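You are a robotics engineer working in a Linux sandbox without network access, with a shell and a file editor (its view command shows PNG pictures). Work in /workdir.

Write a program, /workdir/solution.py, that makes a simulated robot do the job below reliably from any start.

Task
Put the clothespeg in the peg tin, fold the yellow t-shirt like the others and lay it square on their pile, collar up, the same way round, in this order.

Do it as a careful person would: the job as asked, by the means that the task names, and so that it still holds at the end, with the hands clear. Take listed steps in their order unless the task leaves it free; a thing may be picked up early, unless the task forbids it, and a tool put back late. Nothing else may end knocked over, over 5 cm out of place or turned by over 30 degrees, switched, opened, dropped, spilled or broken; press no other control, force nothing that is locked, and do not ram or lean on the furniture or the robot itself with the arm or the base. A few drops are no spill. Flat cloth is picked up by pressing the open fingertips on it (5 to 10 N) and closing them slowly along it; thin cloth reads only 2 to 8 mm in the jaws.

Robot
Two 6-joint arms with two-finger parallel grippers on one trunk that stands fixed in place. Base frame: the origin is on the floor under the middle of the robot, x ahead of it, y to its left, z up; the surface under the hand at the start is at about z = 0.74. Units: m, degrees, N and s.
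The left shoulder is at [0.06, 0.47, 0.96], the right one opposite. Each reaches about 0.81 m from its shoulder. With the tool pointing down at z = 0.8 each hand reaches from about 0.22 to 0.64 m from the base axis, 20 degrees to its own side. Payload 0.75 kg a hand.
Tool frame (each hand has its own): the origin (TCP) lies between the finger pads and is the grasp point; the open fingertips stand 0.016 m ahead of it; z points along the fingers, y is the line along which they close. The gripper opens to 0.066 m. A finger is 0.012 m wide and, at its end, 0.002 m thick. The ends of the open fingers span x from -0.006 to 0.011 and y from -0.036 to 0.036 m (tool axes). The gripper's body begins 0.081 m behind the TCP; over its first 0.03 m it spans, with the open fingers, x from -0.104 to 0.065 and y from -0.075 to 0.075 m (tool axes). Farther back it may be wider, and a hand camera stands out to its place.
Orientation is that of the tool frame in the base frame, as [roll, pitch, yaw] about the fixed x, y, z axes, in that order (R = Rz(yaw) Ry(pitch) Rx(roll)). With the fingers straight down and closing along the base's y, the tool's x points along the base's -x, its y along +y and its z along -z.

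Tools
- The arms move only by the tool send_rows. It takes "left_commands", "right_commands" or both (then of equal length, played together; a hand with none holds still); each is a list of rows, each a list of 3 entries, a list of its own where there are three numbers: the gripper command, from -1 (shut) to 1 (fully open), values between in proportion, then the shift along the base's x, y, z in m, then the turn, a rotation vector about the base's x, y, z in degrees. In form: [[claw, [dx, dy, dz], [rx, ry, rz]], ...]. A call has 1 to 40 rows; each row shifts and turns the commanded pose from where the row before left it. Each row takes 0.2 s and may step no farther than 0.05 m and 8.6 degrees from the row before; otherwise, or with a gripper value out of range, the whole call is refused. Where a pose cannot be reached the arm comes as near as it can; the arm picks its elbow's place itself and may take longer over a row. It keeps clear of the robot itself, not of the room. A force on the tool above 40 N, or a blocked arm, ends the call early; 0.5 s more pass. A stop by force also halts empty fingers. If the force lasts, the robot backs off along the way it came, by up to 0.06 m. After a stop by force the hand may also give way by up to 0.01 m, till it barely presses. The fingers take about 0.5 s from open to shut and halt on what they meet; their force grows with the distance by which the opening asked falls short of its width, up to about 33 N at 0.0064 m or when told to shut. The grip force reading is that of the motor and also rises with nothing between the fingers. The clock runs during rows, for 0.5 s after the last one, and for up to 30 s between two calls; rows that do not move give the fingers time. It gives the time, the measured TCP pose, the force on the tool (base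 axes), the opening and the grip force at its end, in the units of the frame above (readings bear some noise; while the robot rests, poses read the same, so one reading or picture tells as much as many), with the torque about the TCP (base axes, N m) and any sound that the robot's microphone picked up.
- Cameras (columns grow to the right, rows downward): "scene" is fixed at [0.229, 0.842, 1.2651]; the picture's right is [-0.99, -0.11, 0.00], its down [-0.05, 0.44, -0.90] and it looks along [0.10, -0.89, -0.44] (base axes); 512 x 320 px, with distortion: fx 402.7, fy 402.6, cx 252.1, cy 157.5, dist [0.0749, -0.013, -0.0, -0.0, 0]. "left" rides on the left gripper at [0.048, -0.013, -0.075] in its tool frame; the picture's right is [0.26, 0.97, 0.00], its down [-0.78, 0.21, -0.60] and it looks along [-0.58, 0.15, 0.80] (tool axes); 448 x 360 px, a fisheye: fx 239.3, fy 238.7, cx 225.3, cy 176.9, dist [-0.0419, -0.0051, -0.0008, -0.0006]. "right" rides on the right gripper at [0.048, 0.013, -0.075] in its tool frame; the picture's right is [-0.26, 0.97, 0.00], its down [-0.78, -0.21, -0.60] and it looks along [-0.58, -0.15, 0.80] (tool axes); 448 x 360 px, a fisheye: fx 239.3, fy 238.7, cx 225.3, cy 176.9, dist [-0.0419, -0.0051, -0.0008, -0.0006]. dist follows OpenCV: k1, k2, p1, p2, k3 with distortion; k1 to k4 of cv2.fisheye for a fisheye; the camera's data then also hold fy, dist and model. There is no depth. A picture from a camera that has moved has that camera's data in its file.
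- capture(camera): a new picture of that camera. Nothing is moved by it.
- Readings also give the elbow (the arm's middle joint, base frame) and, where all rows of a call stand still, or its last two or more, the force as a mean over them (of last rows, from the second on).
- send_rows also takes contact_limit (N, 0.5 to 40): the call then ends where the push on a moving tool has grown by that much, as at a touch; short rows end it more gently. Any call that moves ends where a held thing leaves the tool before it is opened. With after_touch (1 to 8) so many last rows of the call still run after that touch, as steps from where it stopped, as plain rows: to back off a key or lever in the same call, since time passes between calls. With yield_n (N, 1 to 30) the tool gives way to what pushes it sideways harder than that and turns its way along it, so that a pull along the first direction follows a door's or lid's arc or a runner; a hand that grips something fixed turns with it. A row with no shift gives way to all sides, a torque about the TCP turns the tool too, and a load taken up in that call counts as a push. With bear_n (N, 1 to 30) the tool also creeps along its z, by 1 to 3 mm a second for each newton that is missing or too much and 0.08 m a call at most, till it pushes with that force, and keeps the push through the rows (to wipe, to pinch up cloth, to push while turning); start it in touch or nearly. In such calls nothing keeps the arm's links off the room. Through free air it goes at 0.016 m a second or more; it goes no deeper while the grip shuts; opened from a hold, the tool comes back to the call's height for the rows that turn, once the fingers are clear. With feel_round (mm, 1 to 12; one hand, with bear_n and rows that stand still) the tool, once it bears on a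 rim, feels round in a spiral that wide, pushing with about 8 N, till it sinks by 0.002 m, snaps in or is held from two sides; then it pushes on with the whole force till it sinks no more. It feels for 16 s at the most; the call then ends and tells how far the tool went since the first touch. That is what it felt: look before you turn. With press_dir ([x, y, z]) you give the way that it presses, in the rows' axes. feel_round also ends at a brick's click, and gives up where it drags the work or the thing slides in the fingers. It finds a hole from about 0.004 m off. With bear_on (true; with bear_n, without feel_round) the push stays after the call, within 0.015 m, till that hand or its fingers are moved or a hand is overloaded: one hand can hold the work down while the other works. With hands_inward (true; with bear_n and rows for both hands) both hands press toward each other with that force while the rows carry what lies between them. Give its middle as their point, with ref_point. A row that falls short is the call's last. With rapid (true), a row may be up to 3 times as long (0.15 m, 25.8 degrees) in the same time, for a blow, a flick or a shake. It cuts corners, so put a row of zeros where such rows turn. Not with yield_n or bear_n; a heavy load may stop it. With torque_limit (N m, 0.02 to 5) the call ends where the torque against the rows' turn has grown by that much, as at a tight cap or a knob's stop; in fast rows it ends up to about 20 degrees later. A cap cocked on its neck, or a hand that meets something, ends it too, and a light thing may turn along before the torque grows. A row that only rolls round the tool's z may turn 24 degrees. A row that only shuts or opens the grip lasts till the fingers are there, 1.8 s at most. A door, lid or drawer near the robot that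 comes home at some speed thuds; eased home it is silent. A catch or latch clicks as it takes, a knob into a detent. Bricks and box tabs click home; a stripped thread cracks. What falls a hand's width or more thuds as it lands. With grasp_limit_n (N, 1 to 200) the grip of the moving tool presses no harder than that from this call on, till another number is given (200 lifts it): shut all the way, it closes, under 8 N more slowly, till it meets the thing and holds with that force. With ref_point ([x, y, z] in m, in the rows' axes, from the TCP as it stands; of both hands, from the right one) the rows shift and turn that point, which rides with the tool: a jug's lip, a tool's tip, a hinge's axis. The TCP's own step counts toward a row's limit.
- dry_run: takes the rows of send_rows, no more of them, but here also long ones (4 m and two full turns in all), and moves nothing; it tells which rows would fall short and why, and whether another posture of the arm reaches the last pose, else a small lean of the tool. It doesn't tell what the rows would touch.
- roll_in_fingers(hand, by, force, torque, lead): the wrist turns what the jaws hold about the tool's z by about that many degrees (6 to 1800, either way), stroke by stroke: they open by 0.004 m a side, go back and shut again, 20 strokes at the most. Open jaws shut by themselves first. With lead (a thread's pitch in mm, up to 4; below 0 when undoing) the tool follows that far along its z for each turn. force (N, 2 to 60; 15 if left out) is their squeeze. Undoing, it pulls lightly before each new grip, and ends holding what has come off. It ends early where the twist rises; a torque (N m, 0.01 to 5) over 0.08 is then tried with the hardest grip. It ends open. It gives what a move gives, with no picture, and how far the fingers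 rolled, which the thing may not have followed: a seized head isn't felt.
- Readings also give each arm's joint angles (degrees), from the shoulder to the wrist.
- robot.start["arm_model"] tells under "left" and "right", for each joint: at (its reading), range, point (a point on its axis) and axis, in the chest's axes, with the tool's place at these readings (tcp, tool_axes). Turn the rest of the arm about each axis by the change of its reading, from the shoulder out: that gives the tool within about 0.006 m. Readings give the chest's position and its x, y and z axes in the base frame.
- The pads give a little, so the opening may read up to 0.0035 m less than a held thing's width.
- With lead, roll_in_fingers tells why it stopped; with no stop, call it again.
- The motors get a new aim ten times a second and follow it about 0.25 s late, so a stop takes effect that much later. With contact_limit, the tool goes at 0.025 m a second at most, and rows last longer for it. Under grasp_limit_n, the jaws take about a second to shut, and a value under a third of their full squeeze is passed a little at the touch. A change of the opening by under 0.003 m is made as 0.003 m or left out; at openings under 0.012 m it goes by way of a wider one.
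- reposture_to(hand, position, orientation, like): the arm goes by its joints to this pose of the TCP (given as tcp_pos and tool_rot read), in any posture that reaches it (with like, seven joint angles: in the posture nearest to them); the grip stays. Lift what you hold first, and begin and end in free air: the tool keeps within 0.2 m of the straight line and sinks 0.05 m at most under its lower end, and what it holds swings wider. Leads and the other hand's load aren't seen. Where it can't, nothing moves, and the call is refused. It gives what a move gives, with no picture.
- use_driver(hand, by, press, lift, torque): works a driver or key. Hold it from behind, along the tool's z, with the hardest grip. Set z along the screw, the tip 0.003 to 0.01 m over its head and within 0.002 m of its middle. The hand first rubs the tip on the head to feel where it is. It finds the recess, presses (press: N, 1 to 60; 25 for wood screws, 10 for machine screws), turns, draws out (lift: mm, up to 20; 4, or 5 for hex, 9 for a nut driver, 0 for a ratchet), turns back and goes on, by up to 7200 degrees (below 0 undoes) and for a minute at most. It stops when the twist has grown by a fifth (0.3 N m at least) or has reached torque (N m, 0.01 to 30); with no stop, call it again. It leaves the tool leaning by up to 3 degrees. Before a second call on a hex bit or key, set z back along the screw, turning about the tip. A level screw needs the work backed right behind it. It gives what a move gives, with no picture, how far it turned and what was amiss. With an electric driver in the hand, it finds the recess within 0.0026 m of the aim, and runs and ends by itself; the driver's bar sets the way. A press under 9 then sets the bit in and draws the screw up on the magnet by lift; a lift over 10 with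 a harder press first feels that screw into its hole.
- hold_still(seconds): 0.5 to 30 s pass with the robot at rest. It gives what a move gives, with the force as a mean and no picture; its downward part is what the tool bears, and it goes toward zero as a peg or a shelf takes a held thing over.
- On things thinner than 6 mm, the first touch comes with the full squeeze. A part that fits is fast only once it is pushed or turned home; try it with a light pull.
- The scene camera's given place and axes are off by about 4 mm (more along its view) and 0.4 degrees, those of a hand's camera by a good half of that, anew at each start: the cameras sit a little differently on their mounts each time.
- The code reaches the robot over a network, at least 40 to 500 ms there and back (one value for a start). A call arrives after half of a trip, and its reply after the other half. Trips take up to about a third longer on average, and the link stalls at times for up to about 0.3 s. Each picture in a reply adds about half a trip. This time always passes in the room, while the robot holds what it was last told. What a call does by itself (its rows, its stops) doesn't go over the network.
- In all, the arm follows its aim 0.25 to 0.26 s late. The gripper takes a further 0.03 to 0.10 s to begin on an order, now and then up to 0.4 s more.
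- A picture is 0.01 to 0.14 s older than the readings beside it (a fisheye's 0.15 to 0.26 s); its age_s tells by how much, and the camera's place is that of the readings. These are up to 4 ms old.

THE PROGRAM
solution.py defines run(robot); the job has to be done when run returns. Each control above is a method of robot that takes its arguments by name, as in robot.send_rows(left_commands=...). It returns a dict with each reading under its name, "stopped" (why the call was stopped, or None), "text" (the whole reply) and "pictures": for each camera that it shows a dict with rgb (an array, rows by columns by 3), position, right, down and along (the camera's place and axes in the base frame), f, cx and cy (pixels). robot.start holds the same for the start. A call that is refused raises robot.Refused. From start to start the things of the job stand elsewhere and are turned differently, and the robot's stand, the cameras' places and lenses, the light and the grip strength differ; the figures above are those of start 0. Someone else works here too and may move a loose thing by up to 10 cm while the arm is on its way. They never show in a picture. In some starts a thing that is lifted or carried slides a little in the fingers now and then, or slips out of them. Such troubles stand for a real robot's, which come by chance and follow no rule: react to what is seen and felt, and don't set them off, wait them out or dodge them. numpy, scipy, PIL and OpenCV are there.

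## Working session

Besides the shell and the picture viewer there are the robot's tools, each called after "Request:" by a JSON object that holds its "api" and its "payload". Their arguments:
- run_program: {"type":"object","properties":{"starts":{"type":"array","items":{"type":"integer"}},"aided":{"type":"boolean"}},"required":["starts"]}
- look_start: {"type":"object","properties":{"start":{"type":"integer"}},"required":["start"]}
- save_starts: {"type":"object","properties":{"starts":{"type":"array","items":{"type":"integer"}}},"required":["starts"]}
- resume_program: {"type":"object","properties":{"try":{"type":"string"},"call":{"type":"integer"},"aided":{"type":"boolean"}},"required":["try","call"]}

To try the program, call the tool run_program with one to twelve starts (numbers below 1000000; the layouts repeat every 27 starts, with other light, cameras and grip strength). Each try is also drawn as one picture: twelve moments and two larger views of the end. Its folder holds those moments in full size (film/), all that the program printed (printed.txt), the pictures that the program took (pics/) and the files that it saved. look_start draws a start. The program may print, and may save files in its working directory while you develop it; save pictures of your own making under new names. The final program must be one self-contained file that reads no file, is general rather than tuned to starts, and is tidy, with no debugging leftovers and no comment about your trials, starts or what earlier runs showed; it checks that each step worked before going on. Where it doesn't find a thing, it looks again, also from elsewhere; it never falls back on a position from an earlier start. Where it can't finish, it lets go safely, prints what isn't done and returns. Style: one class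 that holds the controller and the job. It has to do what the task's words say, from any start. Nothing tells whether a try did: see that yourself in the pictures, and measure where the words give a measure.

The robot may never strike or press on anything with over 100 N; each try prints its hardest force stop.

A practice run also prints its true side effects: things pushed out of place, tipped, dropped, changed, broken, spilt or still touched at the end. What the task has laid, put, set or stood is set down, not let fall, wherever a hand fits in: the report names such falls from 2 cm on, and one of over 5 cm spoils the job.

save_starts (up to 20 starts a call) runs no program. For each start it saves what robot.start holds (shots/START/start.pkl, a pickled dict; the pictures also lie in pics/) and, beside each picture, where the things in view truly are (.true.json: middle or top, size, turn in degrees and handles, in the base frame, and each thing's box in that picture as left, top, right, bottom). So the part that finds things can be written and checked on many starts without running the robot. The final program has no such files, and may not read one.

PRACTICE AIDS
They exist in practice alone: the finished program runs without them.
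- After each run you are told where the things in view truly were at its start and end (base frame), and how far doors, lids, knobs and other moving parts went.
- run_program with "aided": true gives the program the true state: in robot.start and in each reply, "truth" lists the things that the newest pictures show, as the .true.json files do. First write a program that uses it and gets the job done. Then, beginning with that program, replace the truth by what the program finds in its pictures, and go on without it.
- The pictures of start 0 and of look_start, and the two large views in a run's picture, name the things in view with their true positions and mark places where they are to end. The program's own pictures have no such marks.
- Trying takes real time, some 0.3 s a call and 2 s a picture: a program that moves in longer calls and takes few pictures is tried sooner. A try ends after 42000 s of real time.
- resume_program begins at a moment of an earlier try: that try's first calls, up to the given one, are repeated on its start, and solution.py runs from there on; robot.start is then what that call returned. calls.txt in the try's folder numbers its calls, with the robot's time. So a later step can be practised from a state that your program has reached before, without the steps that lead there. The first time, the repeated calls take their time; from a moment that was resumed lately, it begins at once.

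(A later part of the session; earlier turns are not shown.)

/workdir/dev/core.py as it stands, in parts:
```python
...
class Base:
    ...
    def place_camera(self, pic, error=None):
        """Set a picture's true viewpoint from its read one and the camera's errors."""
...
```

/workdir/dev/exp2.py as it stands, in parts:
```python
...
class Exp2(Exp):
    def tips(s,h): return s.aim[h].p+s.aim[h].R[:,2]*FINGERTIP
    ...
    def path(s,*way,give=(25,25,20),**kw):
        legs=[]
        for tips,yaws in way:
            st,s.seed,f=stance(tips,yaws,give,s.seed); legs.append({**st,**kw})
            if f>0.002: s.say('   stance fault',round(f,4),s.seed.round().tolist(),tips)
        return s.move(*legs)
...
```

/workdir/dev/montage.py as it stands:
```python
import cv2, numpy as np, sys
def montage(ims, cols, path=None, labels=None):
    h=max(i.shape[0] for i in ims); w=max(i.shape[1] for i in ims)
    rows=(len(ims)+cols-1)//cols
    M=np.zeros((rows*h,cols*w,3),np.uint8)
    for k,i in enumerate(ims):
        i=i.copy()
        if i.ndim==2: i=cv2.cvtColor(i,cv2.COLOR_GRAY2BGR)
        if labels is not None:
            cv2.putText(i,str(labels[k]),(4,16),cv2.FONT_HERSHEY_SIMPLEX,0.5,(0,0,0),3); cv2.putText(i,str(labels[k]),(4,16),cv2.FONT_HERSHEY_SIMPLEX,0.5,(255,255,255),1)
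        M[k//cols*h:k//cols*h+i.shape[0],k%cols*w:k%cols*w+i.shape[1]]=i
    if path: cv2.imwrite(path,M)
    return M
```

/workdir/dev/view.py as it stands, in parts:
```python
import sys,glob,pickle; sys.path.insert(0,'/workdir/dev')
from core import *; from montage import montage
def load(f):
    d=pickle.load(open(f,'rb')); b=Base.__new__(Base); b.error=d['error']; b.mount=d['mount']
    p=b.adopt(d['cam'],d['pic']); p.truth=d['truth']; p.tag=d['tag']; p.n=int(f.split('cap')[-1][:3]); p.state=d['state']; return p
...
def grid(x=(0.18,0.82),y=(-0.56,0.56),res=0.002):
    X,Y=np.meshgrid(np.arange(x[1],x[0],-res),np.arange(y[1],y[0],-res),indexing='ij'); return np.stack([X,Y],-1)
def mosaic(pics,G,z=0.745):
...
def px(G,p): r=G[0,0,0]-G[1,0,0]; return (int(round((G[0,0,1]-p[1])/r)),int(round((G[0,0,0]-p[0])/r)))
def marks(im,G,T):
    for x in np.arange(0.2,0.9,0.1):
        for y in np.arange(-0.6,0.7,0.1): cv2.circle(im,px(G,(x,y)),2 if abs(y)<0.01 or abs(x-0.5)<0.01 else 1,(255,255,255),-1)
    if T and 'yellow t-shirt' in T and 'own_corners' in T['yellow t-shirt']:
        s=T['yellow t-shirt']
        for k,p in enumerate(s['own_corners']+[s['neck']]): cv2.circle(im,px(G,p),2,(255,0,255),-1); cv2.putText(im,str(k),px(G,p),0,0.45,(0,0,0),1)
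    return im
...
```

```bash
cd /workdir; cat > dev/part1.py <<'E'
"""Puts the clothespeg in its tin, then folds the yellow t-shirt onto the pile of the others.

The shirt is opened out and laid face up, folded in half, and draped on the pile so that both of its sides turn
under. That takes both hands, so the tray and the pile are shifted for the while and put back at the end.
"""
from itertools import product
from types import SimpleNamespace

import cv2
import numpy as np
from scipy import ndimage
from scipy.optimize import least_squares
from scipy.spatial.transform import Rotation

TABLE, RIM, PILE_TOP = 0.74, 0.78, 0.782
MIDDLE = 0.1
OPEN, SHUT = 1.0, -1.0
SIDE = {"left": 1, "right": -1}
OTHER = {"left": "right", "right": "left"}

UPPER_ARM, FOREARM, HAND, ELBOW_BEND = 0.3058, 0.3, 0.1997, np.radians(11.27)
FINGERTIP, REACH = 0.016, 0.594
DOWN = np.diag([-1.0, 1.0, -1.0])
FLANGE = np.array([[0, 0, 1.0], [0, 1, 0], [-1, 0, 0]])
PALM_BALLS = [[0, y, -0.096, 0.023] for y in np.linspace(-0.06, 0.06, 6)] + [
    [0, 0, -0.13, 0.033], [0, 0, -0.165, 0.033], [-0.05, 0, -0.115, 0.022], [-0.082, 0, -0.118, 0.03],
    [0.05, 0, -0.08, 0.022]]
HAND_BALLS = np.array([[0, 0, -0.015, 0.02], [0, 0, -0.055, 0.03]] + PALM_BALLS)

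CELL = 0.004
MAP_X, MAP_Y = np.meshgrid(np.arange(0.12, 1.0, CELL), np.arange(-0.8, 0.8, CELL), indexing="ij")
MAP = np.stack([MAP_X, MAP_Y], -1)

# One half of each outline, as (along, across). A shirt's collar points along; the flat shirt's origin is on its hem.
SHIRT, FOLDED, TRAY, TIN = (np.concatenate([half, np.array(half)[::-1] * [1, -1]]) for half in (
    [[0.407, 0], [0.42, 0.06], [0.379, 0.14], [0.305, 0.25], [0.225, 0.2], [0.24, 0.153], [0, 0.146]],
    [[0.096, 0], [0.106, 0.052], [0.095, 0.062], [0.085, 0.088], [-0.095, 0.083], [-0.106, 0.07]],
    [[0.135, 0.1], [0.12, 0.115], [-0.12, 0.115], [-0.135, 0.1]],
    [[0.08, 0.042], [-0.08, 0.042]]))
SHIRT_LENGTH, APPLE, APPLE_AREA = 0.42, 0.277, 0.0031
HEM_HOLD, SLEEVE_HOLD, SHOULDER_HOLD = np.array([[0.017, 0.132], [0.333, 0.185], [0.362, 0.13]])
HALF_FOLD, SIDE_FOLD = 0.212, 0.085


# ---------------------------------------------------------------- geometry

def wrap(angle, period=360):
    return (angle + period / 2) % period - period / 2


def hinge(x):
    return np.maximum(x, 0)


def length(v):
    return np.linalg.norm(v, axis=-1)


def unit(v):
    return np.asarray(v, float) / (length(v) + 1e-12)


def bearing(v):
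    return np.degrees(np.arctan2(v[1], v[0]))


def toward(angle):
    return np.stack([np.cos(np.radians(angle)), np.sin(np.radians(angle))], -1)


def at(xy, z):
    xy = np.asarray(xy, float)[..., :2]
    return np.concatenate([xy, np.full(xy.shape[:-1] + (1,), z)], -1)


def placed(points, frame):
    """Points given in a frame (x, y, angle), in the base frame."""
    points, frame = np.asarray(points), np.asarray(frame)
    return frame[..., :2] + points[..., :1] * toward(frame[..., 2]) + points[..., 1:] * toward(frame[..., 2] + 90)


def local(points, frame):
    """Points of the base frame in a frame (x, y, angle)."""
    frame = np.asarray(frame)
    offset, u = points - frame[..., :2], toward(frame[..., 2])
    return np.stack([offset[..., 0] * u[..., 0] + offset[..., 1] * u[..., 1],
                     offset[..., 1] * u[..., 0] - offset[..., 0] * u[..., 1]], -1)


def about(axis, radians):
    c, s, i, j = np.cos(radians), np.sin(radians), (axis + 1) % 3, (axis + 2) % 3
    R = np.eye(3)
    R[i, i], R[i, j], R[j, i], R[j, j] = c, -s, s, c
    return R


def leaning(lean, azimuth):
    """The rotation that swings a downward tool's tip toward the azimuth."""
    turn = about(2, np.radians(azimuth))
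    return turn @ about(1, -np.radians(lean)) @ turn.T


def tool(yaw=0, lean=0, azimuth=None):
    """A downward tool whose camera looks toward yaw; its jaws close across that."""
    return leaning(lean, yaw if azimuth is None else azimuth) @ about(2, np.radians(yaw)) @ DOWN


def jaws(opening):
    return opening / 0.033 - 1


def block(frame, outline, top):
    """A thing that stands in the way, as a box around its outline."""
    return SimpleNamespace(frame=np.array(frame), half=np.max(outline, 0), top=top)


def distance_to(box, points):
    beside = length(hinge(abs(local(points[..., :2], box.frame)) - box.half))
    return np.hypot(beside, hinge(points[..., 2] - box.top))


STAND = block([-0.1, 0, 0], [[0.3, 0.6]], 0.83)


# ---------------------------------------------------------------- the arms

def shoulder(hand):
    return np.array([0.06, 0.47 * SIDE[hand], 0.96])


def heading(hand, p):
    return bearing(np.asarray(p)[:2] - shoulder(hand)[:2])


def radius(hand, p):
    return length(np.asarray(p)[..., :2] - shoulder(hand)[:2])


def easy_yaw(hand, p, yaw):
    """Of yaw and its opposite, the one that needs the lesser roll of the wrist."""
    return heading(hand, p) + wrap(yaw - heading(hand, p), 180)


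def elbow(hand, q):
    return shoulder(hand) + (about(2, -SIDE[hand] * q[0]) @ about(1, q[1] + ELBOW_BEND))[:, 2] * UPPER_ARM


def forward(hand, q):
    s = SIDE[hand]
    fore = about(2, -s * q[0]) @ about(1, q[1] + q[2] - np.pi / 2)
    wrist = fore @ about(0, -s * q[3]) @ about(1, q[4]) @ about(0, -s * q[5])
    return elbow(hand, q) + fore[:, 0] * FOREARM + wrist[:, 0] * HAND, wrist @ FLANGE


def inverse(hand, p, R):
    s = SIDE[hand]
    w = p - R[:, 2] * HAND - shoulder(hand)
    d = np.sqrt(w @ w)
    waist = np.arctan2(w[1], w[0])
    rise = np.arccos(min(1, (UPPER_ARM**2 + d * d - FOREARM**2) / (2 * UPPER_ARM * d)))
    inner = np.arccos(max(-1, (UPPER_ARM**2 + FOREARM**2 - d * d) / (2 * UPPER_ARM * FOREARM)))
    q1 = np.arctan2(np.hypot(w[0], w[1]), w[2]) - rise - ELBOW_BEND
    q2 = np.pi - inner + ELBOW_BEND
    M = (about(2, waist) @ about(1, q1 + q2 - np.pi / 2)).T @ R @ FLANGE.T
    return np.array([-s * waist, q1, q2, -s * np.arctan2(M[1, 0], -M[2, 0]),
                     np.arctan2(np.hypot(M[1, 0], M[2, 0]), M[0, 0]), -s * np.arctan2(M[0, 1], M[0, 2])])


def strain(hand, p, R):
    """Above zero where the pose lies beyond the arm's reach or the wrist's bend."""
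    q = np.degrees(inverse(hand, p, R))
    return max(length(p - R[:, 2] * HAND - shoulder(hand)) - REACH, (q[4] - 120) * 0.003, (q[1] - 67) * 0.0015)


def within_reach(hand, p, R):
    """The pose, leaned outward by as little as reach asks, and drawn in if that is not enough."""
    if strain(hand, p, R) <= 0:
        return p, R
    azimuth, offset = heading(hand, p), p - shoulder(hand)
    present = np.degrees(np.arctan2(R[:2, 2] @ toward(azimuth), -R[2, 2]))
    low, high = 0, max(0, np.degrees(np.arctan2(np.hypot(*offset[:2]), -offset[2])) - 26 - present)
    for _ in range(9):
        middle = (low + high) / 2
        low, high = (low, middle) if strain(hand, p, leaning(middle, azimuth) @ R) <= 0 else (middle, high)
    R = leaning(high, azimuth) @ R
    for _ in range(40):
        excess = strain(hand, p, R)
        if excess <= 1e-4:
            break
        p = p - at(toward(azimuth), 0) * excess
    return p, R


def stance(tips, yaws, things, give, lean=0, seed=None):
    """Tool poses for given fingertips that are in reach and keep clear of each other and of the things.

    Each tool twists away from its yaw, and leans along and across it, by as little as it must; give weighs these.
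    """
    def poses(x):
        turns = {hand: leaning(across, yaws[hand] + 90) @ tool(yaws[hand] + twist, lean + along, yaws[hand])
                 for hand, (twist, along, across) in zip(tips, x.reshape(-1, 3))}
        return {hand: dict(p=tips[hand] - R[:, 2] * FINGERTIP, R=R) for hand, R in turns.items()}

    def faults(x):
        found, hulls = [], []
        for hand, pose in poses(x).items():
            p, R = pose["p"], pose["R"]
            q, wrist = inverse(hand, p, R), p - R[:, 2] * HAND
            balls = np.r_[np.c_[HAND_BALLS[:, :3] @ R.T + p, HAND_BALLS[:, 3]],
                          np.c_[np.linspace(wrist, elbow(hand, q), 8), np.full(8, 0.033)]]
            q, body = np.degrees(q), balls[2:]
            found += [length(wrist - shoulder(hand)) - REACH + 0.003, (q[1] - 66) * 0.0015, (q[4] - 118) * 0.002,
                      (22 - q[4]) * 0.001, (abs(q[5]) - 168) * 0.001, TABLE + 0.012 - min(body[:, 2] - body[:, 3])]
            found += [0.014 - min(distance_to(box, body) - body[:, 3]) for box in (STAND, *things)]
            hulls.append(balls)
        if len(hulls) == 2:
            a, b = hulls
            found.append(0.018 - np.min(length(a[:, None, :3] - b[:, :3]) - a[:, None, 3] - b[:, 3]))
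        return hinge(np.array(found))

    weights = np.tile(give, len(tips))
    x = np.zeros(len(weights)) if seed is None else seed
    if faults(0 * x).any():
        for softness in (0.01, 0.003, 0.001):
            x = least_squares(lambda y: np.r_[(y - 100) / weights, faults(y - 100) / softness], x + 100,
                              x_scale=10, diff_step=2e-3, max_nfev=12, ftol=1e-3).x - 100
    else:
        x = 0 * x
    return SimpleNamespace(poses=poses(x), turns=x, effort=length(x / weights), fault=faults(x).max())


# ---------------------------------------------------------------- pictures

def picture(data):
    u, _, v = np.linalg.svd(np.array([data["right"], data["down"], data["along"]], float).T)
    return SimpleNamespace(
        rgb=np.asarray(data["rgb"]), position=np.array(data["position"], float), R=u @ v, colours=None,
        focal=np.array([data["f"], data.get("fy", data["f"])]), centre=np.array([data["cx"], data["cy"]]),
        dist=np.array(data.get("dist", np.zeros(5)), float), fisheye=data.get("model") == "fisheye")


def project(pic, points):
    c = (points - pic.position) @ pic.R
    r = np.hypot(c[..., 0], c[..., 1]) + 1e-12
    t = np.arctan2(r, c[..., 2]) if pic.fisheye else r / np.maximum(c[..., 2], 1e-3)
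    terms = pic.dist[:4] if pic.fisheye else pic.dist[[0, 1, 4]]
    bent = t * np.polyval(np.r_[terms[::-1], 1], np.minimum(t * t, 2.2))
    return c[..., :2] * (bent / r)[..., None] * pic.focal + pic.centre


def rectify(pic, image, z):
    """The image as seen from straight above, for what lies at height z."""
    uv = project(pic, at(MAP, z)).astype(np.float32)
    return cv2.remap(np.asarray(image, np.float32), uv[..., 0], uv[..., 1], cv2.INTER_LINEAR)


def table_pixels(pic):
    rgb = cv2.GaussianBlur(pic.rgb.astype(np.float32), (0, 0), 1.2)
    light = rgb.sum(2) + 1
    blue = (rgb[..., 2] - rgb[..., 0]) / light
    sure = (blue > 0.06) & (light > 150)
    if not sure.any():
        return sure
    return (blue > 0.55 * np.median(blue[sure])) & (light > 0.55 * np.median(light[sure]))


def table_grain(pic):
    """The table top's mottling on the map, and where it is seen."""
    sight = at(MAP, TABLE) - pic.position
    sight /= length(sight)[..., None]
    seen = rectify(pic, ndimage.binary_erosion(table_pixels(pic), iterations=3), TABLE) > 0.99
    seen = (seen & (sight @ pic.R[:, 2] > 0.45) & (sight[..., 2] < -0.33)).astype(np.float32)
    grey = np.log(cv2.GaussianBlur(pic.rgb.astype(np.float32), (0, 0), 0.8) @ np.float32([0.45, 0.4, 0.15]) + 5)
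    grey = rectify(pic, grey, TABLE) * seen
    fine, coarse = (cv2.GaussianBlur(grey, (0, 0), s) / (cv2.GaussianBlur(seen, (0, 0), s) + 1e-4) for s in (0.9, 3))
    grain = (fine - coarse) * seen
    spread = 1.48 * np.median(abs(grain[seen > 0])) + 1e-6 if seen.any() else 1
    return np.clip(grain / spread, -2.5, 2.5).astype(np.float32), seen


def match_grain(first, second, search, half=14, stride=12):
    """Pairs of map points at which two pictures show the same patch of the table."""
    (a, seen_a), (b, seen_b) = first, second
    size, pad = 2 * half + 1, half + search
    usable = (cv2.blur(seen_a, (size, size)) > 0.6) & (cv2.blur(seen_b, (size, size)) > 0.4)
    a, b, pairs = np.pad(a, half), np.pad(b, pad), []
    for i, j in np.argwhere(usable[::stride, ::stride]) * stride:
        score = cv2.matchTemplate(b[i:i + 2 * pad + 1, j:j + 2 * pad + 1], a[i:i + size, j:j + size], cv2.TM_CCORR)
        _, best, _, (v, u) = cv2.minMaxLoc(score)
        if not (0 < u < 2 * search and 0 < v < 2 * search) or best < 0.2 * size**2:
            continue
        before, after = score[[u - 1, u], [v, v - 1]], score[[u + 1, u], [v, v + 1]]
        shift = np.array([u, v]) - search + 0.5 * (before - after) / (before + after - 2 * best - 1e-6)
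        score[max(0, u - 3):u + 4, max(0, v - 3):v + 4] = 0
        if score.max() < 0.72 * best:
            pairs.append([MAP[i, j], MAP[i, j] + shift * CELL])
    return np.reshape(pairs, (-1, 2, 2))


def colours(pic):
    """Sort a picture's pixels by their tint against the table's; the robot's own dark parts are not clear."""
    rgb = cv2.GaussianBlur(pic.rgb.astype(np.float32), (0, 0), 0.7) + 3
    warm, green = np.log(rgb[..., 0] / rgb[..., 2]), np.log(rgb[..., 1] / np.sqrt(rgb[..., 0] * rgb[..., 2]))
    table = table_pixels(pic)
    table = table if table.sum() > 500 else np.ones_like(table)
    warm, green = warm - min(np.median(warm[table]), -0.2), green - np.clip(np.median(green[table]), -0.03, 0.05)
    light = rgb.max(2) / np.median(rgb.max(2)[table])
    core = (warm > 0.78) & (green > np.maximum(0.125, 0.11 * warm)) & (light > 0.3)
    yellow = ndimage.binary_dilation(core, iterations=3) & (warm > 0.66) & (green > 0.07)
    dark = (light < 0.62) & (abs(warm - 0.35) < 0.25) & (abs(green) < 0.1) | (light < 0.2)
    dark = ndimage.binary_dilation(ndimage.binary_opening(dark, iterations=2), iterations=3)
    return {"yellow": yellow, "clear": ~dark, "red": (warm > 0.6) & (green < -0.22),
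            "green": (green > 0.13) & (abs(warm - 0.35) < 0.3) & (light > 0.3),
            "table": (warm < 0.19) & (abs(green) < 0.1) & (light > 0.3),
            "pale": (warm > 0.28) & (warm < 1.2) & (abs(green - 0.02) < 0.13) & (light > 0.6) & ~yellow}


def survey(pics, colour, z):
    """The share of the views that see a colour at each place of the map; near and steep views count most."""
    votes, weights = 0, 1e-9
    for pic in pics:
        pic.colours = pic.colours or colours(pic)
        sight = at(MAP, z) - pic.position
        distance = length(sight)
        clear, found = np.moveaxis(rectify(pic, np.dstack([pic.colours["clear"], pic.colours[colour]]), z), -1, 0)
        weight = (clear > 0.99) * (sight @ pic.R[:, 2] > 0.3 * distance) * sight[..., 2]**6 / distance**8
        votes, weights = votes + weight * found, weights + weight
    return votes / weights


# ---------------------------------------------------------------- shapes on the map

def largest(mask):
    labels, _ = ndimage.label(ndimage.binary_opening(mask))
    return ndimage.binary_fill_holes(labels == 1 + np.argmax(np.bincount(labels.ravel(), minlength=2)[1:]))


def area(mask):
    return mask.sum() * CELL**2


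def overlap(a, b):
    return (a & b).sum() / max(1, (a | b).sum())


def painted(polygon):
    image = np.zeros(MAP_X.shape, np.uint8)
    cv2.fillPoly(image, [np.round((polygon - MAP[0, 0])[:, ::-1] / CELL * 16).astype(np.int32)], 1, shift=4)
    return image > 0


def border(mask):
    contours, _ = cv2.findContours(mask.astype(np.uint8), cv2.RETR_EXTERNAL, cv2.CHAIN_APPROX_NONE)
    columns, rows = max(contours, key=len)[:, 0].T
    return MAP[rows, columns]


def convex(points):
    return cv2.convexHull(points.astype(np.float32))[:, 0].astype(float)


def dense(polygon, step=0.006):
    return np.concatenate([np.linspace(a, b, int(length(b - a) / step + 0.5), endpoint=False)
                           for a, b in zip(polygon, np.roll(polygon, -1, 0))])


def depth_in(mask):
    """The distance from a mask's edge, above zero inside it."""
    return (ndimage.distance_transform_edt(mask) - ndimage.distance_transform_edt(~mask) - mask + 0.5) * CELL


def lookup(field, points, order=1):
    return ndimage.map_coordinates(field, np.moveaxis((points - MAP[0, 0]) / CELL, -1, 0), order=order, mode="nearest")


def settle(misses, start, scales=(0.02, 0.005)):
    """Adjust frames (x, y, angle, ...) until most of the misses vanish; give them and their cost."""
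    x, size = np.array(start, float), np.resize([0.01, 0.01, 3], len(start))
    for scale in scales:
        result = least_squares(lambda y: misses(x + (y - 10) * size), np.full(len(x), 10.0), loss="cauchy",
                               f_scale=scale, diff_step=0.01, max_nfev=15)
        x = x + (result.x - 10) * size
    return x, result.cost


def fit_outline(mask, outline, middle, angles):
    """The frame at which an outline lies best on a mask's edge, and the share of it that does."""
    depth, points = depth_in(mask), dense(outline)
    frame, _ = min((settle(lambda x: lookup(depth, placed(points, x)), [*middle, angle]) for angle in angles),
                   key=lambda fit: fit[1])
    return frame, np.mean(abs(lookup(depth, placed(points, frame))) < 0.01)


def find_thing(mask, outline, angles=range(0, 360, 45)):
    mask = largest(mask)
    if area(mask) < 0.5 * area(painted(outline + 0.5)):
        return None
    frame, share = fit_outline(mask, outline, MAP[mask].mean(0), angles)
    return frame if share > 0.55 else None


def find_peg(pale, ground, where):
    """The frame of a pale bar of the peg's size with nothing but the ground around it."""
    cells = np.stack(np.mgrid[-20:21, -20:21], -1) * CELL
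    pale, ground, best = pale.astype(np.float32), ground.astype(np.float32), (0.3, None)
    for angle in range(0, 180, 6):
        beyond = np.max(abs(local(cells, [0, 0, angle])) - [0.055, 0.008], -1)
        bar, ring = (np.float32(part / part.sum()) for part in (beyond < 0, abs(beyond - 0.012) < 0.005))
        score = (cv2.filter2D(pale, -1, bar - ring) * hinge(2 * cv2.filter2D(ground, -1, ring) - 1)) * where
        if score.max() > best[0]:
            best = (score.max(), np.r_[MAP.reshape(-1, 2)[score.argmax()], angle])
    return best[1]
E
python3 -c "import sys; sys.path.insert(0,'dev'); import part1"
```

```text
(no output)
```

```bash
cd /workdir; cat > dev/part2.py <<'E'


# ---------------------------------------------------------------- the shirt's lie

SHIRT_DEPTH = depth_in(painted(SHIRT + [0.3, 0]))
NO_CREASE = np.array([-1.0, 0, 0])


def shirt_depth(points, frame):
    return lookup(SHIRT_DEPTH, local(points, frame) + [0.3, 0])


def mirrored(points, crease):
    """A crease is a frame on the fold line whose first axis points into the cloth."""
    return placed(local(points, crease) * [-1, 1], crease)


def lying_at(points, frame, crease):
    """Where points of the flat shirt lie when it is folded over at a crease."""
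    points = local(placed(points, frame), crease)
    return placed(np.stack([abs(points[..., 0]), points[..., 1]], -1), crease)


def folded_depth(points, frame, crease):
    layers = np.maximum(shirt_depth(points, frame), shirt_depth(mirrored(points, crease), frame))
    return np.minimum(layers, local(points, crease)[..., 0])


def read_lie(mask):
    """Explain a silhouette as the shirt lying flat, or folded over once along one of the silhouette's sides."""
    depth, edge, outline = depth_in(mask), border(mask), dense(SHIRT, 0.015)
    edge = edge[::max(1, len(edge) // 100)]
    corners = cv2.approxPolyDP(convex(edge).astype(np.float32)[:, None], 0.015, True)[:, 0].astype(float)
    sides = sorted(zip(corners, np.roll(corners, -1, 0)), key=lambda side: -length(side[1] - side[0]))
    creases = [np.r_[(a + b) / 2, bearing(b - a) + 90] for a, b in sides[:3] if length(b - a) > 0.2]
    middles, angles = MAP[::5, ::5][mask[::5, ::5]], np.arange(0, 360, 10)[:, None]
    frames = np.concatenate([middles - 0.22 * toward(angles), np.repeat(angles[..., None], len(middles), 1)], -1)

    def misses(frame, crease, every=1):
        return np.concatenate([folded_depth(edge[::every], frame, crease),
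                               hinge(-lookup(depth, lying_at(outline[::every], frame, crease)))], -1)

    lies = []
    for crease in [NO_CREASE] + creases:
        cost = np.minimum(abs(misses(frames[:, :, None], crease, 3)), 0.03).mean(-1)
        least = cost.min(1)
        dips = np.flatnonzero((least <= np.roll(least, 1)) & (least <= np.roll(least, -1)))
        for i in sorted(dips, key=least.__getitem__)[:4]:
            x, rest = settle(lambda x: misses(x[:3], x[3:]), np.r_[frames[i, cost[i].argmin()], crease], (0.015, 0.006))
            lies.append(SimpleNamespace(frame=x[:3], crease=x[3:], cost=rest * (0.75 if crease is NO_CREASE else 1)))
    lie = min(lies, key=lambda lie: lie.cost)
    lie.mask, lie.depth, lie.overlap = mask, depth, overlap(mask, folded_depth(MAP, lie.frame, lie.crease) > 0)
    return lie


def lies_open(lie):
    """Whether the shirt's whole trunk lies flat, with little cloth anywhere else but in the sleeves."""
    along, across = np.moveaxis(local(MAP, lie.frame), -1, 0)
    depth = shirt_depth(MAP, lie.frame)
    trunk = (depth > 0.008) & (abs(across) < 0.135)
    shares = [lie.mask[trunk & (across * side > 0.05) & ((along > 0.2) == upper)].mean()
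              for side, upper in product((1, -1), (True, False))]
    return min(shares) > 0.93 and area(lie.mask & (depth < -0.012)) < 0.003


def free_spot(lie, point):
    """Where a point of the shirt's rim lies and how its width runs there, if it is made out and lies free."""
    outline, flat = dense(SHIRT), placed(point, lie.frame)
    around = lying_at(outline[length(outline - point) < 0.055], lie.frame, lie.crease)
    by_crease = abs(local(flat, lie.crease)[0]) < 0.035
    covered = shirt_depth(mirrored(flat, lie.crease)[None], lie.frame)[0] > -0.015
    if not by_crease and (covered or np.mean(abs(lookup(lie.depth, around)) < 0.013) < 0.6):
        return None
    spot, beside, inward = lying_at([point, point * [1, 0.99], point + 0.05 * unit([0.14, 0] - point)],
                                    lie.frame, lie.crease)
    if point[0] < 0.1:
        near = MAP[lie.mask & (length(MAP - spot) < 0.07)]
        if len(near) == 0:
            return None
        tip = near[np.argmin(near @ unit(inward - spot))]
        return tip + 0.02 * unit(inward - spot), bearing(beside - spot)
    inner = MAP[lie.depth > 0.008]
    nearest = inner[np.argmin(length(inner - spot))]
    return (nearest, bearing(beside - spot)) if length(nearest - spot) < 0.025 else None


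def fit_halved(mask, apple, guess):
    """The frame of the shirt folded in half, and how far along it the fold lies."""
    depth, top = depth_in(mask), dense(SHIRT)
    top = top[(top[:, 0] > 0.3) & (abs(top[:, 1]) < 0.11)]
    outline = np.r_[top, np.linspace([HALF_FOLD - 0.01, -0.11], [HALF_FOLD - 0.01, 0.11], 36)]

    def misses(frame):
        return np.r_[lookup(depth, placed(outline, frame)), np.repeat(local(apple, frame)[1] / 2, 80)]

    frame, _ = settle(misses, [*(apple - APPLE * toward(guess)), guess], (0.03, 0.01))
    along, across = local(MAP[mask], frame).T
    fold, collar = np.percentile(along[abs(across) < SIDE_FOLD], [1, 99.8])
    return np.r_[placed([collar - SHIRT_LENGTH, 0], frame), frame[2]], fold + SHIRT_LENGTH - collar


# ---------------------------------------------------------------- pushing the pile

PUSH_STEP, PUSH_LEANS, GYRATION = 0.012, np.radians([12, 25, 40]), 0.095


def push_kinds():
    """(face, slip, bend, behind, aside): arcs that two fingertips side by side can push the pile along."""
    kinds = []
    for face, slip, bend in product((0, 90, 180, 270), (-18, -9, 0, 9, 18), (-7, -4.5, -2, 0, 2, 4.5, 7)):
        behind, half = (0.106, 0.085) if face % 180 == 0 else (0.088, 0.1)
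        aside = -(bend * GYRATION**2 + behind * np.sin(np.radians(slip))) / np.cos(np.radians(slip))
        if abs(aside) < half - 0.045:
            kinds.append((face, slip, bend, behind, aside))
    return np.array(kinds)


def plan_pushes(start, error, room, table, most=5):
    """The fewest pushes that bring error(frame) under 1, or as near as they can: (hand, fingertip frames) each."""
    face, slip, bend, behind, aside = push_kinds().T[..., None]
    travel = np.arange(28) * PUSH_STEP
    turned = np.degrees(bend * travel)
    strides = toward(turned + face + slip - np.degrees(bend * PUSH_STEP / 2)) * PUSH_STEP * (travel > 0)[:, None]
    shifts = np.cumsum(strides, 1)
    touches = shifts - behind[..., None] * toward(turned + face) + aside[..., None] * toward(turned + face + 90)
    outline, beam = dense(convex(FOLDED * 1.04), 0.07), [(np.array(start), [], 0)]
    margin = min(0.012, lookup(room, placed(outline, start)).min() - 0.004)
    best = (error(np.array(start)), [])
    for _ in range(most):
        if best[0] < 1:
            break
        origins = np.array([frame for frame, _, _ in beam])[:, None, None]
        angles = origins[..., 2] + turned
        frames = np.concatenate([placed(shifts, origins), angles[..., None]], -1)
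        fingers, ways = placed(touches, origins), toward(angles + face)
        free = np.min([lookup(room, placed(point, frames), 0) for point in outline], 0) > margin
        free &= (lookup(table, frames[..., :2], 0) > 0.09) & (fingers[..., 0] > 0.3)
        free &= lookup(room, fingers - 0.015 * ways, 0) > 0.035
        usable = {}
        for hand in SIDE:
            stretch = np.min([np.hypot(radius(hand, fingers - 0.216 * np.sin(lean) * ways), 0.216 * np.cos(lean) - 0.21)
                              for lean in PUSH_LEANS], 0)
            usable[hand] = np.logical_and.accumulate(free & (stretch < REACH - 0.012), -1) & (travel > 0)
        toil = np.array([toil for _, _, toil in beam])[:, None, None] + travel * (0.5 + abs(slip) / 18 + abs(bend) / 7)
        errors = error(frames)
        scores = np.where(usable["left"] | usable["right"], np.maximum(errors, 0.6) + toil / 2, np.inf)
        order = np.argsort(scores, None)[:20000]
        order = order[np.isfinite(scores.ravel()[order])]
        _, firsts = np.unique(np.round(frames.reshape(-1, 3)[order] / [0.025, 0.025, 8]), axis=0, return_index=True)
        grown = []
        for i, kind, n in zip(*np.unravel_index(order[np.sort(firsts)[:150]], scores.shape)):
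            path = np.c_[fingers[i, kind], angles[i, kind] + face[kind]][:n + 1]
            plan = beam[i][1] + [("right" if usable["right"][i, kind, n] else "left", path)]
            grown.append((frames[i, kind, n], plan, toil[i, kind, n]))
            if best[0] >= 1 and errors[i, kind, n] < max(1, best[0] - 0.3):
                best = (errors[i, kind, n], plan)
        beam = grown or beam
    return best[1]
E
cat > dev/mk.sh <<'E'
#!/bin/bash
cd /workdir/dev; cat part1.py part2.py $(ls part3.py 2>/dev/null) > job.py
E
chmod +x dev/mk.sh; dev/mk.sh
cat > dev/v2.py <<'E'
import sys,glob,pickle,time; sys.path.insert(0,'/workdir/dev')
from job import *
import view, core
from view import grid,px,marks,mosaic
from montage import montage
def groups(run,pat,final=False):
    gs=view.groups(run,pat)
    if final:
        last=pickle.load(open(sorted(glob.glob(f'/workdir/runs/{run}/cap*.pkl'))[-1],'rb'))
        b=core.Base.__new__(core.Base); b.error=last['error']; b.mount=last['mount']
        for g in gs:
            for p in g: b.place_camera(p)
    for g in gs:
        for p in g: p.colours=None
    return gs
def poly(im,G,P,c=(0,0,255),closed=True): cv2.polylines(im,[np.array([px(G,p) for p in P],np.int32)],closed,c,1,cv2.LINE_AA)
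def draw_lie(im,G,lie):
    poly(im,G,border(lie.mask),(255,255,255)); poly(im,G,lying_at(dense(SHIRT),lie.frame,lie.crease))
    for side in (1,-1):
        for q,c in ((HEM_HOLD,(255,0,0)),(SLEEVE_HOLD,(0,120,0)),(SHOULDER_HOLD,(0,0,0))):
            s=free_spot(lie,q*[1,side])
            if s is not None: cv2.circle(im,px(G,s[0]),3,c,-1); poly(im,G,[s[0]-toward(s[1])*0.02,s[0]+toward(s[1])*0.02],c)
    cv2.putText(im,'iou %.2f open %s'%(lie.overlap,lies_open(lie)),(4,36),0,0.5,(255,255,255),1)
E
cat > dev/t.py <<'E'
from v2 import *
G=grid((0.2,0.8),(-0.35,0.45),0.0016); ims=[]
for run,tag in (('008_start19','diag'),('008_start21','diag'),('008_start7','diag'),('008_start19','flat'),('009_start19','flat'),('010_start21','flat'),('012_start21','flat'),('008_start21','strip1'),('016_start21','half')):
    g=groups(run,tag)[0]; t=time.time(); m=largest((survey(g,'yellow',0.746)>0.5)&(MAP_X>0.19)&(MAP_X<0.85)); t1=time.time(); lie=read_lie(m); print(run,tag,round(t1-t,2),round(time.time()-t1,2),lie.frame.round(3),lie.crease.round(3),lie.cost)
    im=marks(mosaic(g,G),G,g[-1].truth); draw_lie(im,G,lie); ims.append(im)
    if tag=='half':
        ap=MAP[(survey(g,'red',0.75)>0.5)&m].mean(0); f,fold=fit_halved(m,ap,90); print(f,fold); poly(im,G,placed(SHIRT,f),(255,0,0))
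montage(ims,3,'/workdir/dev/out/m.png')
E
python3 dev/t.py
```

```text
008_start19 diag 0.24 0.78 [ 7.91000e-01 -5.40000e-02  1.41952e+02] [6.6700e-01 2.5000e-02 1.8439e+02] 0.0011641426532862781
008_start21 diag 0.21 0.84 [ 0.525 -0.125 68.258] [  0.667   0.687 179.865] 0.0006289791681034181
008_start7 diag 0.21 0.54 [ 2.6200e-01 -2.1000e-02  2.2126e+01] [  0.507   0.164 -30.194] 0.006296841132370906
008_start19 flat 0.21 0.66 [4.71000e-01 1.47000e-01 2.70367e+02] [-6.00000e-02  1.47000e-01  4.23236e+02] 0.005403163069503056
009_start19 flat 0.23 1.11 [ 0.55  -0.159 89.837] [ 1.249 -0.241 77.665] 0.0036606853955352893
010_start21 flat 0.21 1.0 [ 0.451 -0.165 87.608] [ 0.302 -0.098  7.677] 0.001164120385132737
012_start21 flat 0.22 0.98 [ 0.502 -0.181 89.133] [  0.747   0.379 167.044] 0.0015046890735165468
008_start21 strip1 0.13 0.37 [ 0.514 -0.112 66.268] [-4.89000e-01  1.73100e+00  5.73854e+02] 0.006575531086726805
016_start21 half 0.21 0.42 [4.16000e-01 1.60000e-01 2.85754e+02] [-6.3300e-01  2.4000e-02  8.6306e+01] 0.003923171448974598
[ 0.49163252 -0.23213604 96.07204011] 0.1927856726571619
```

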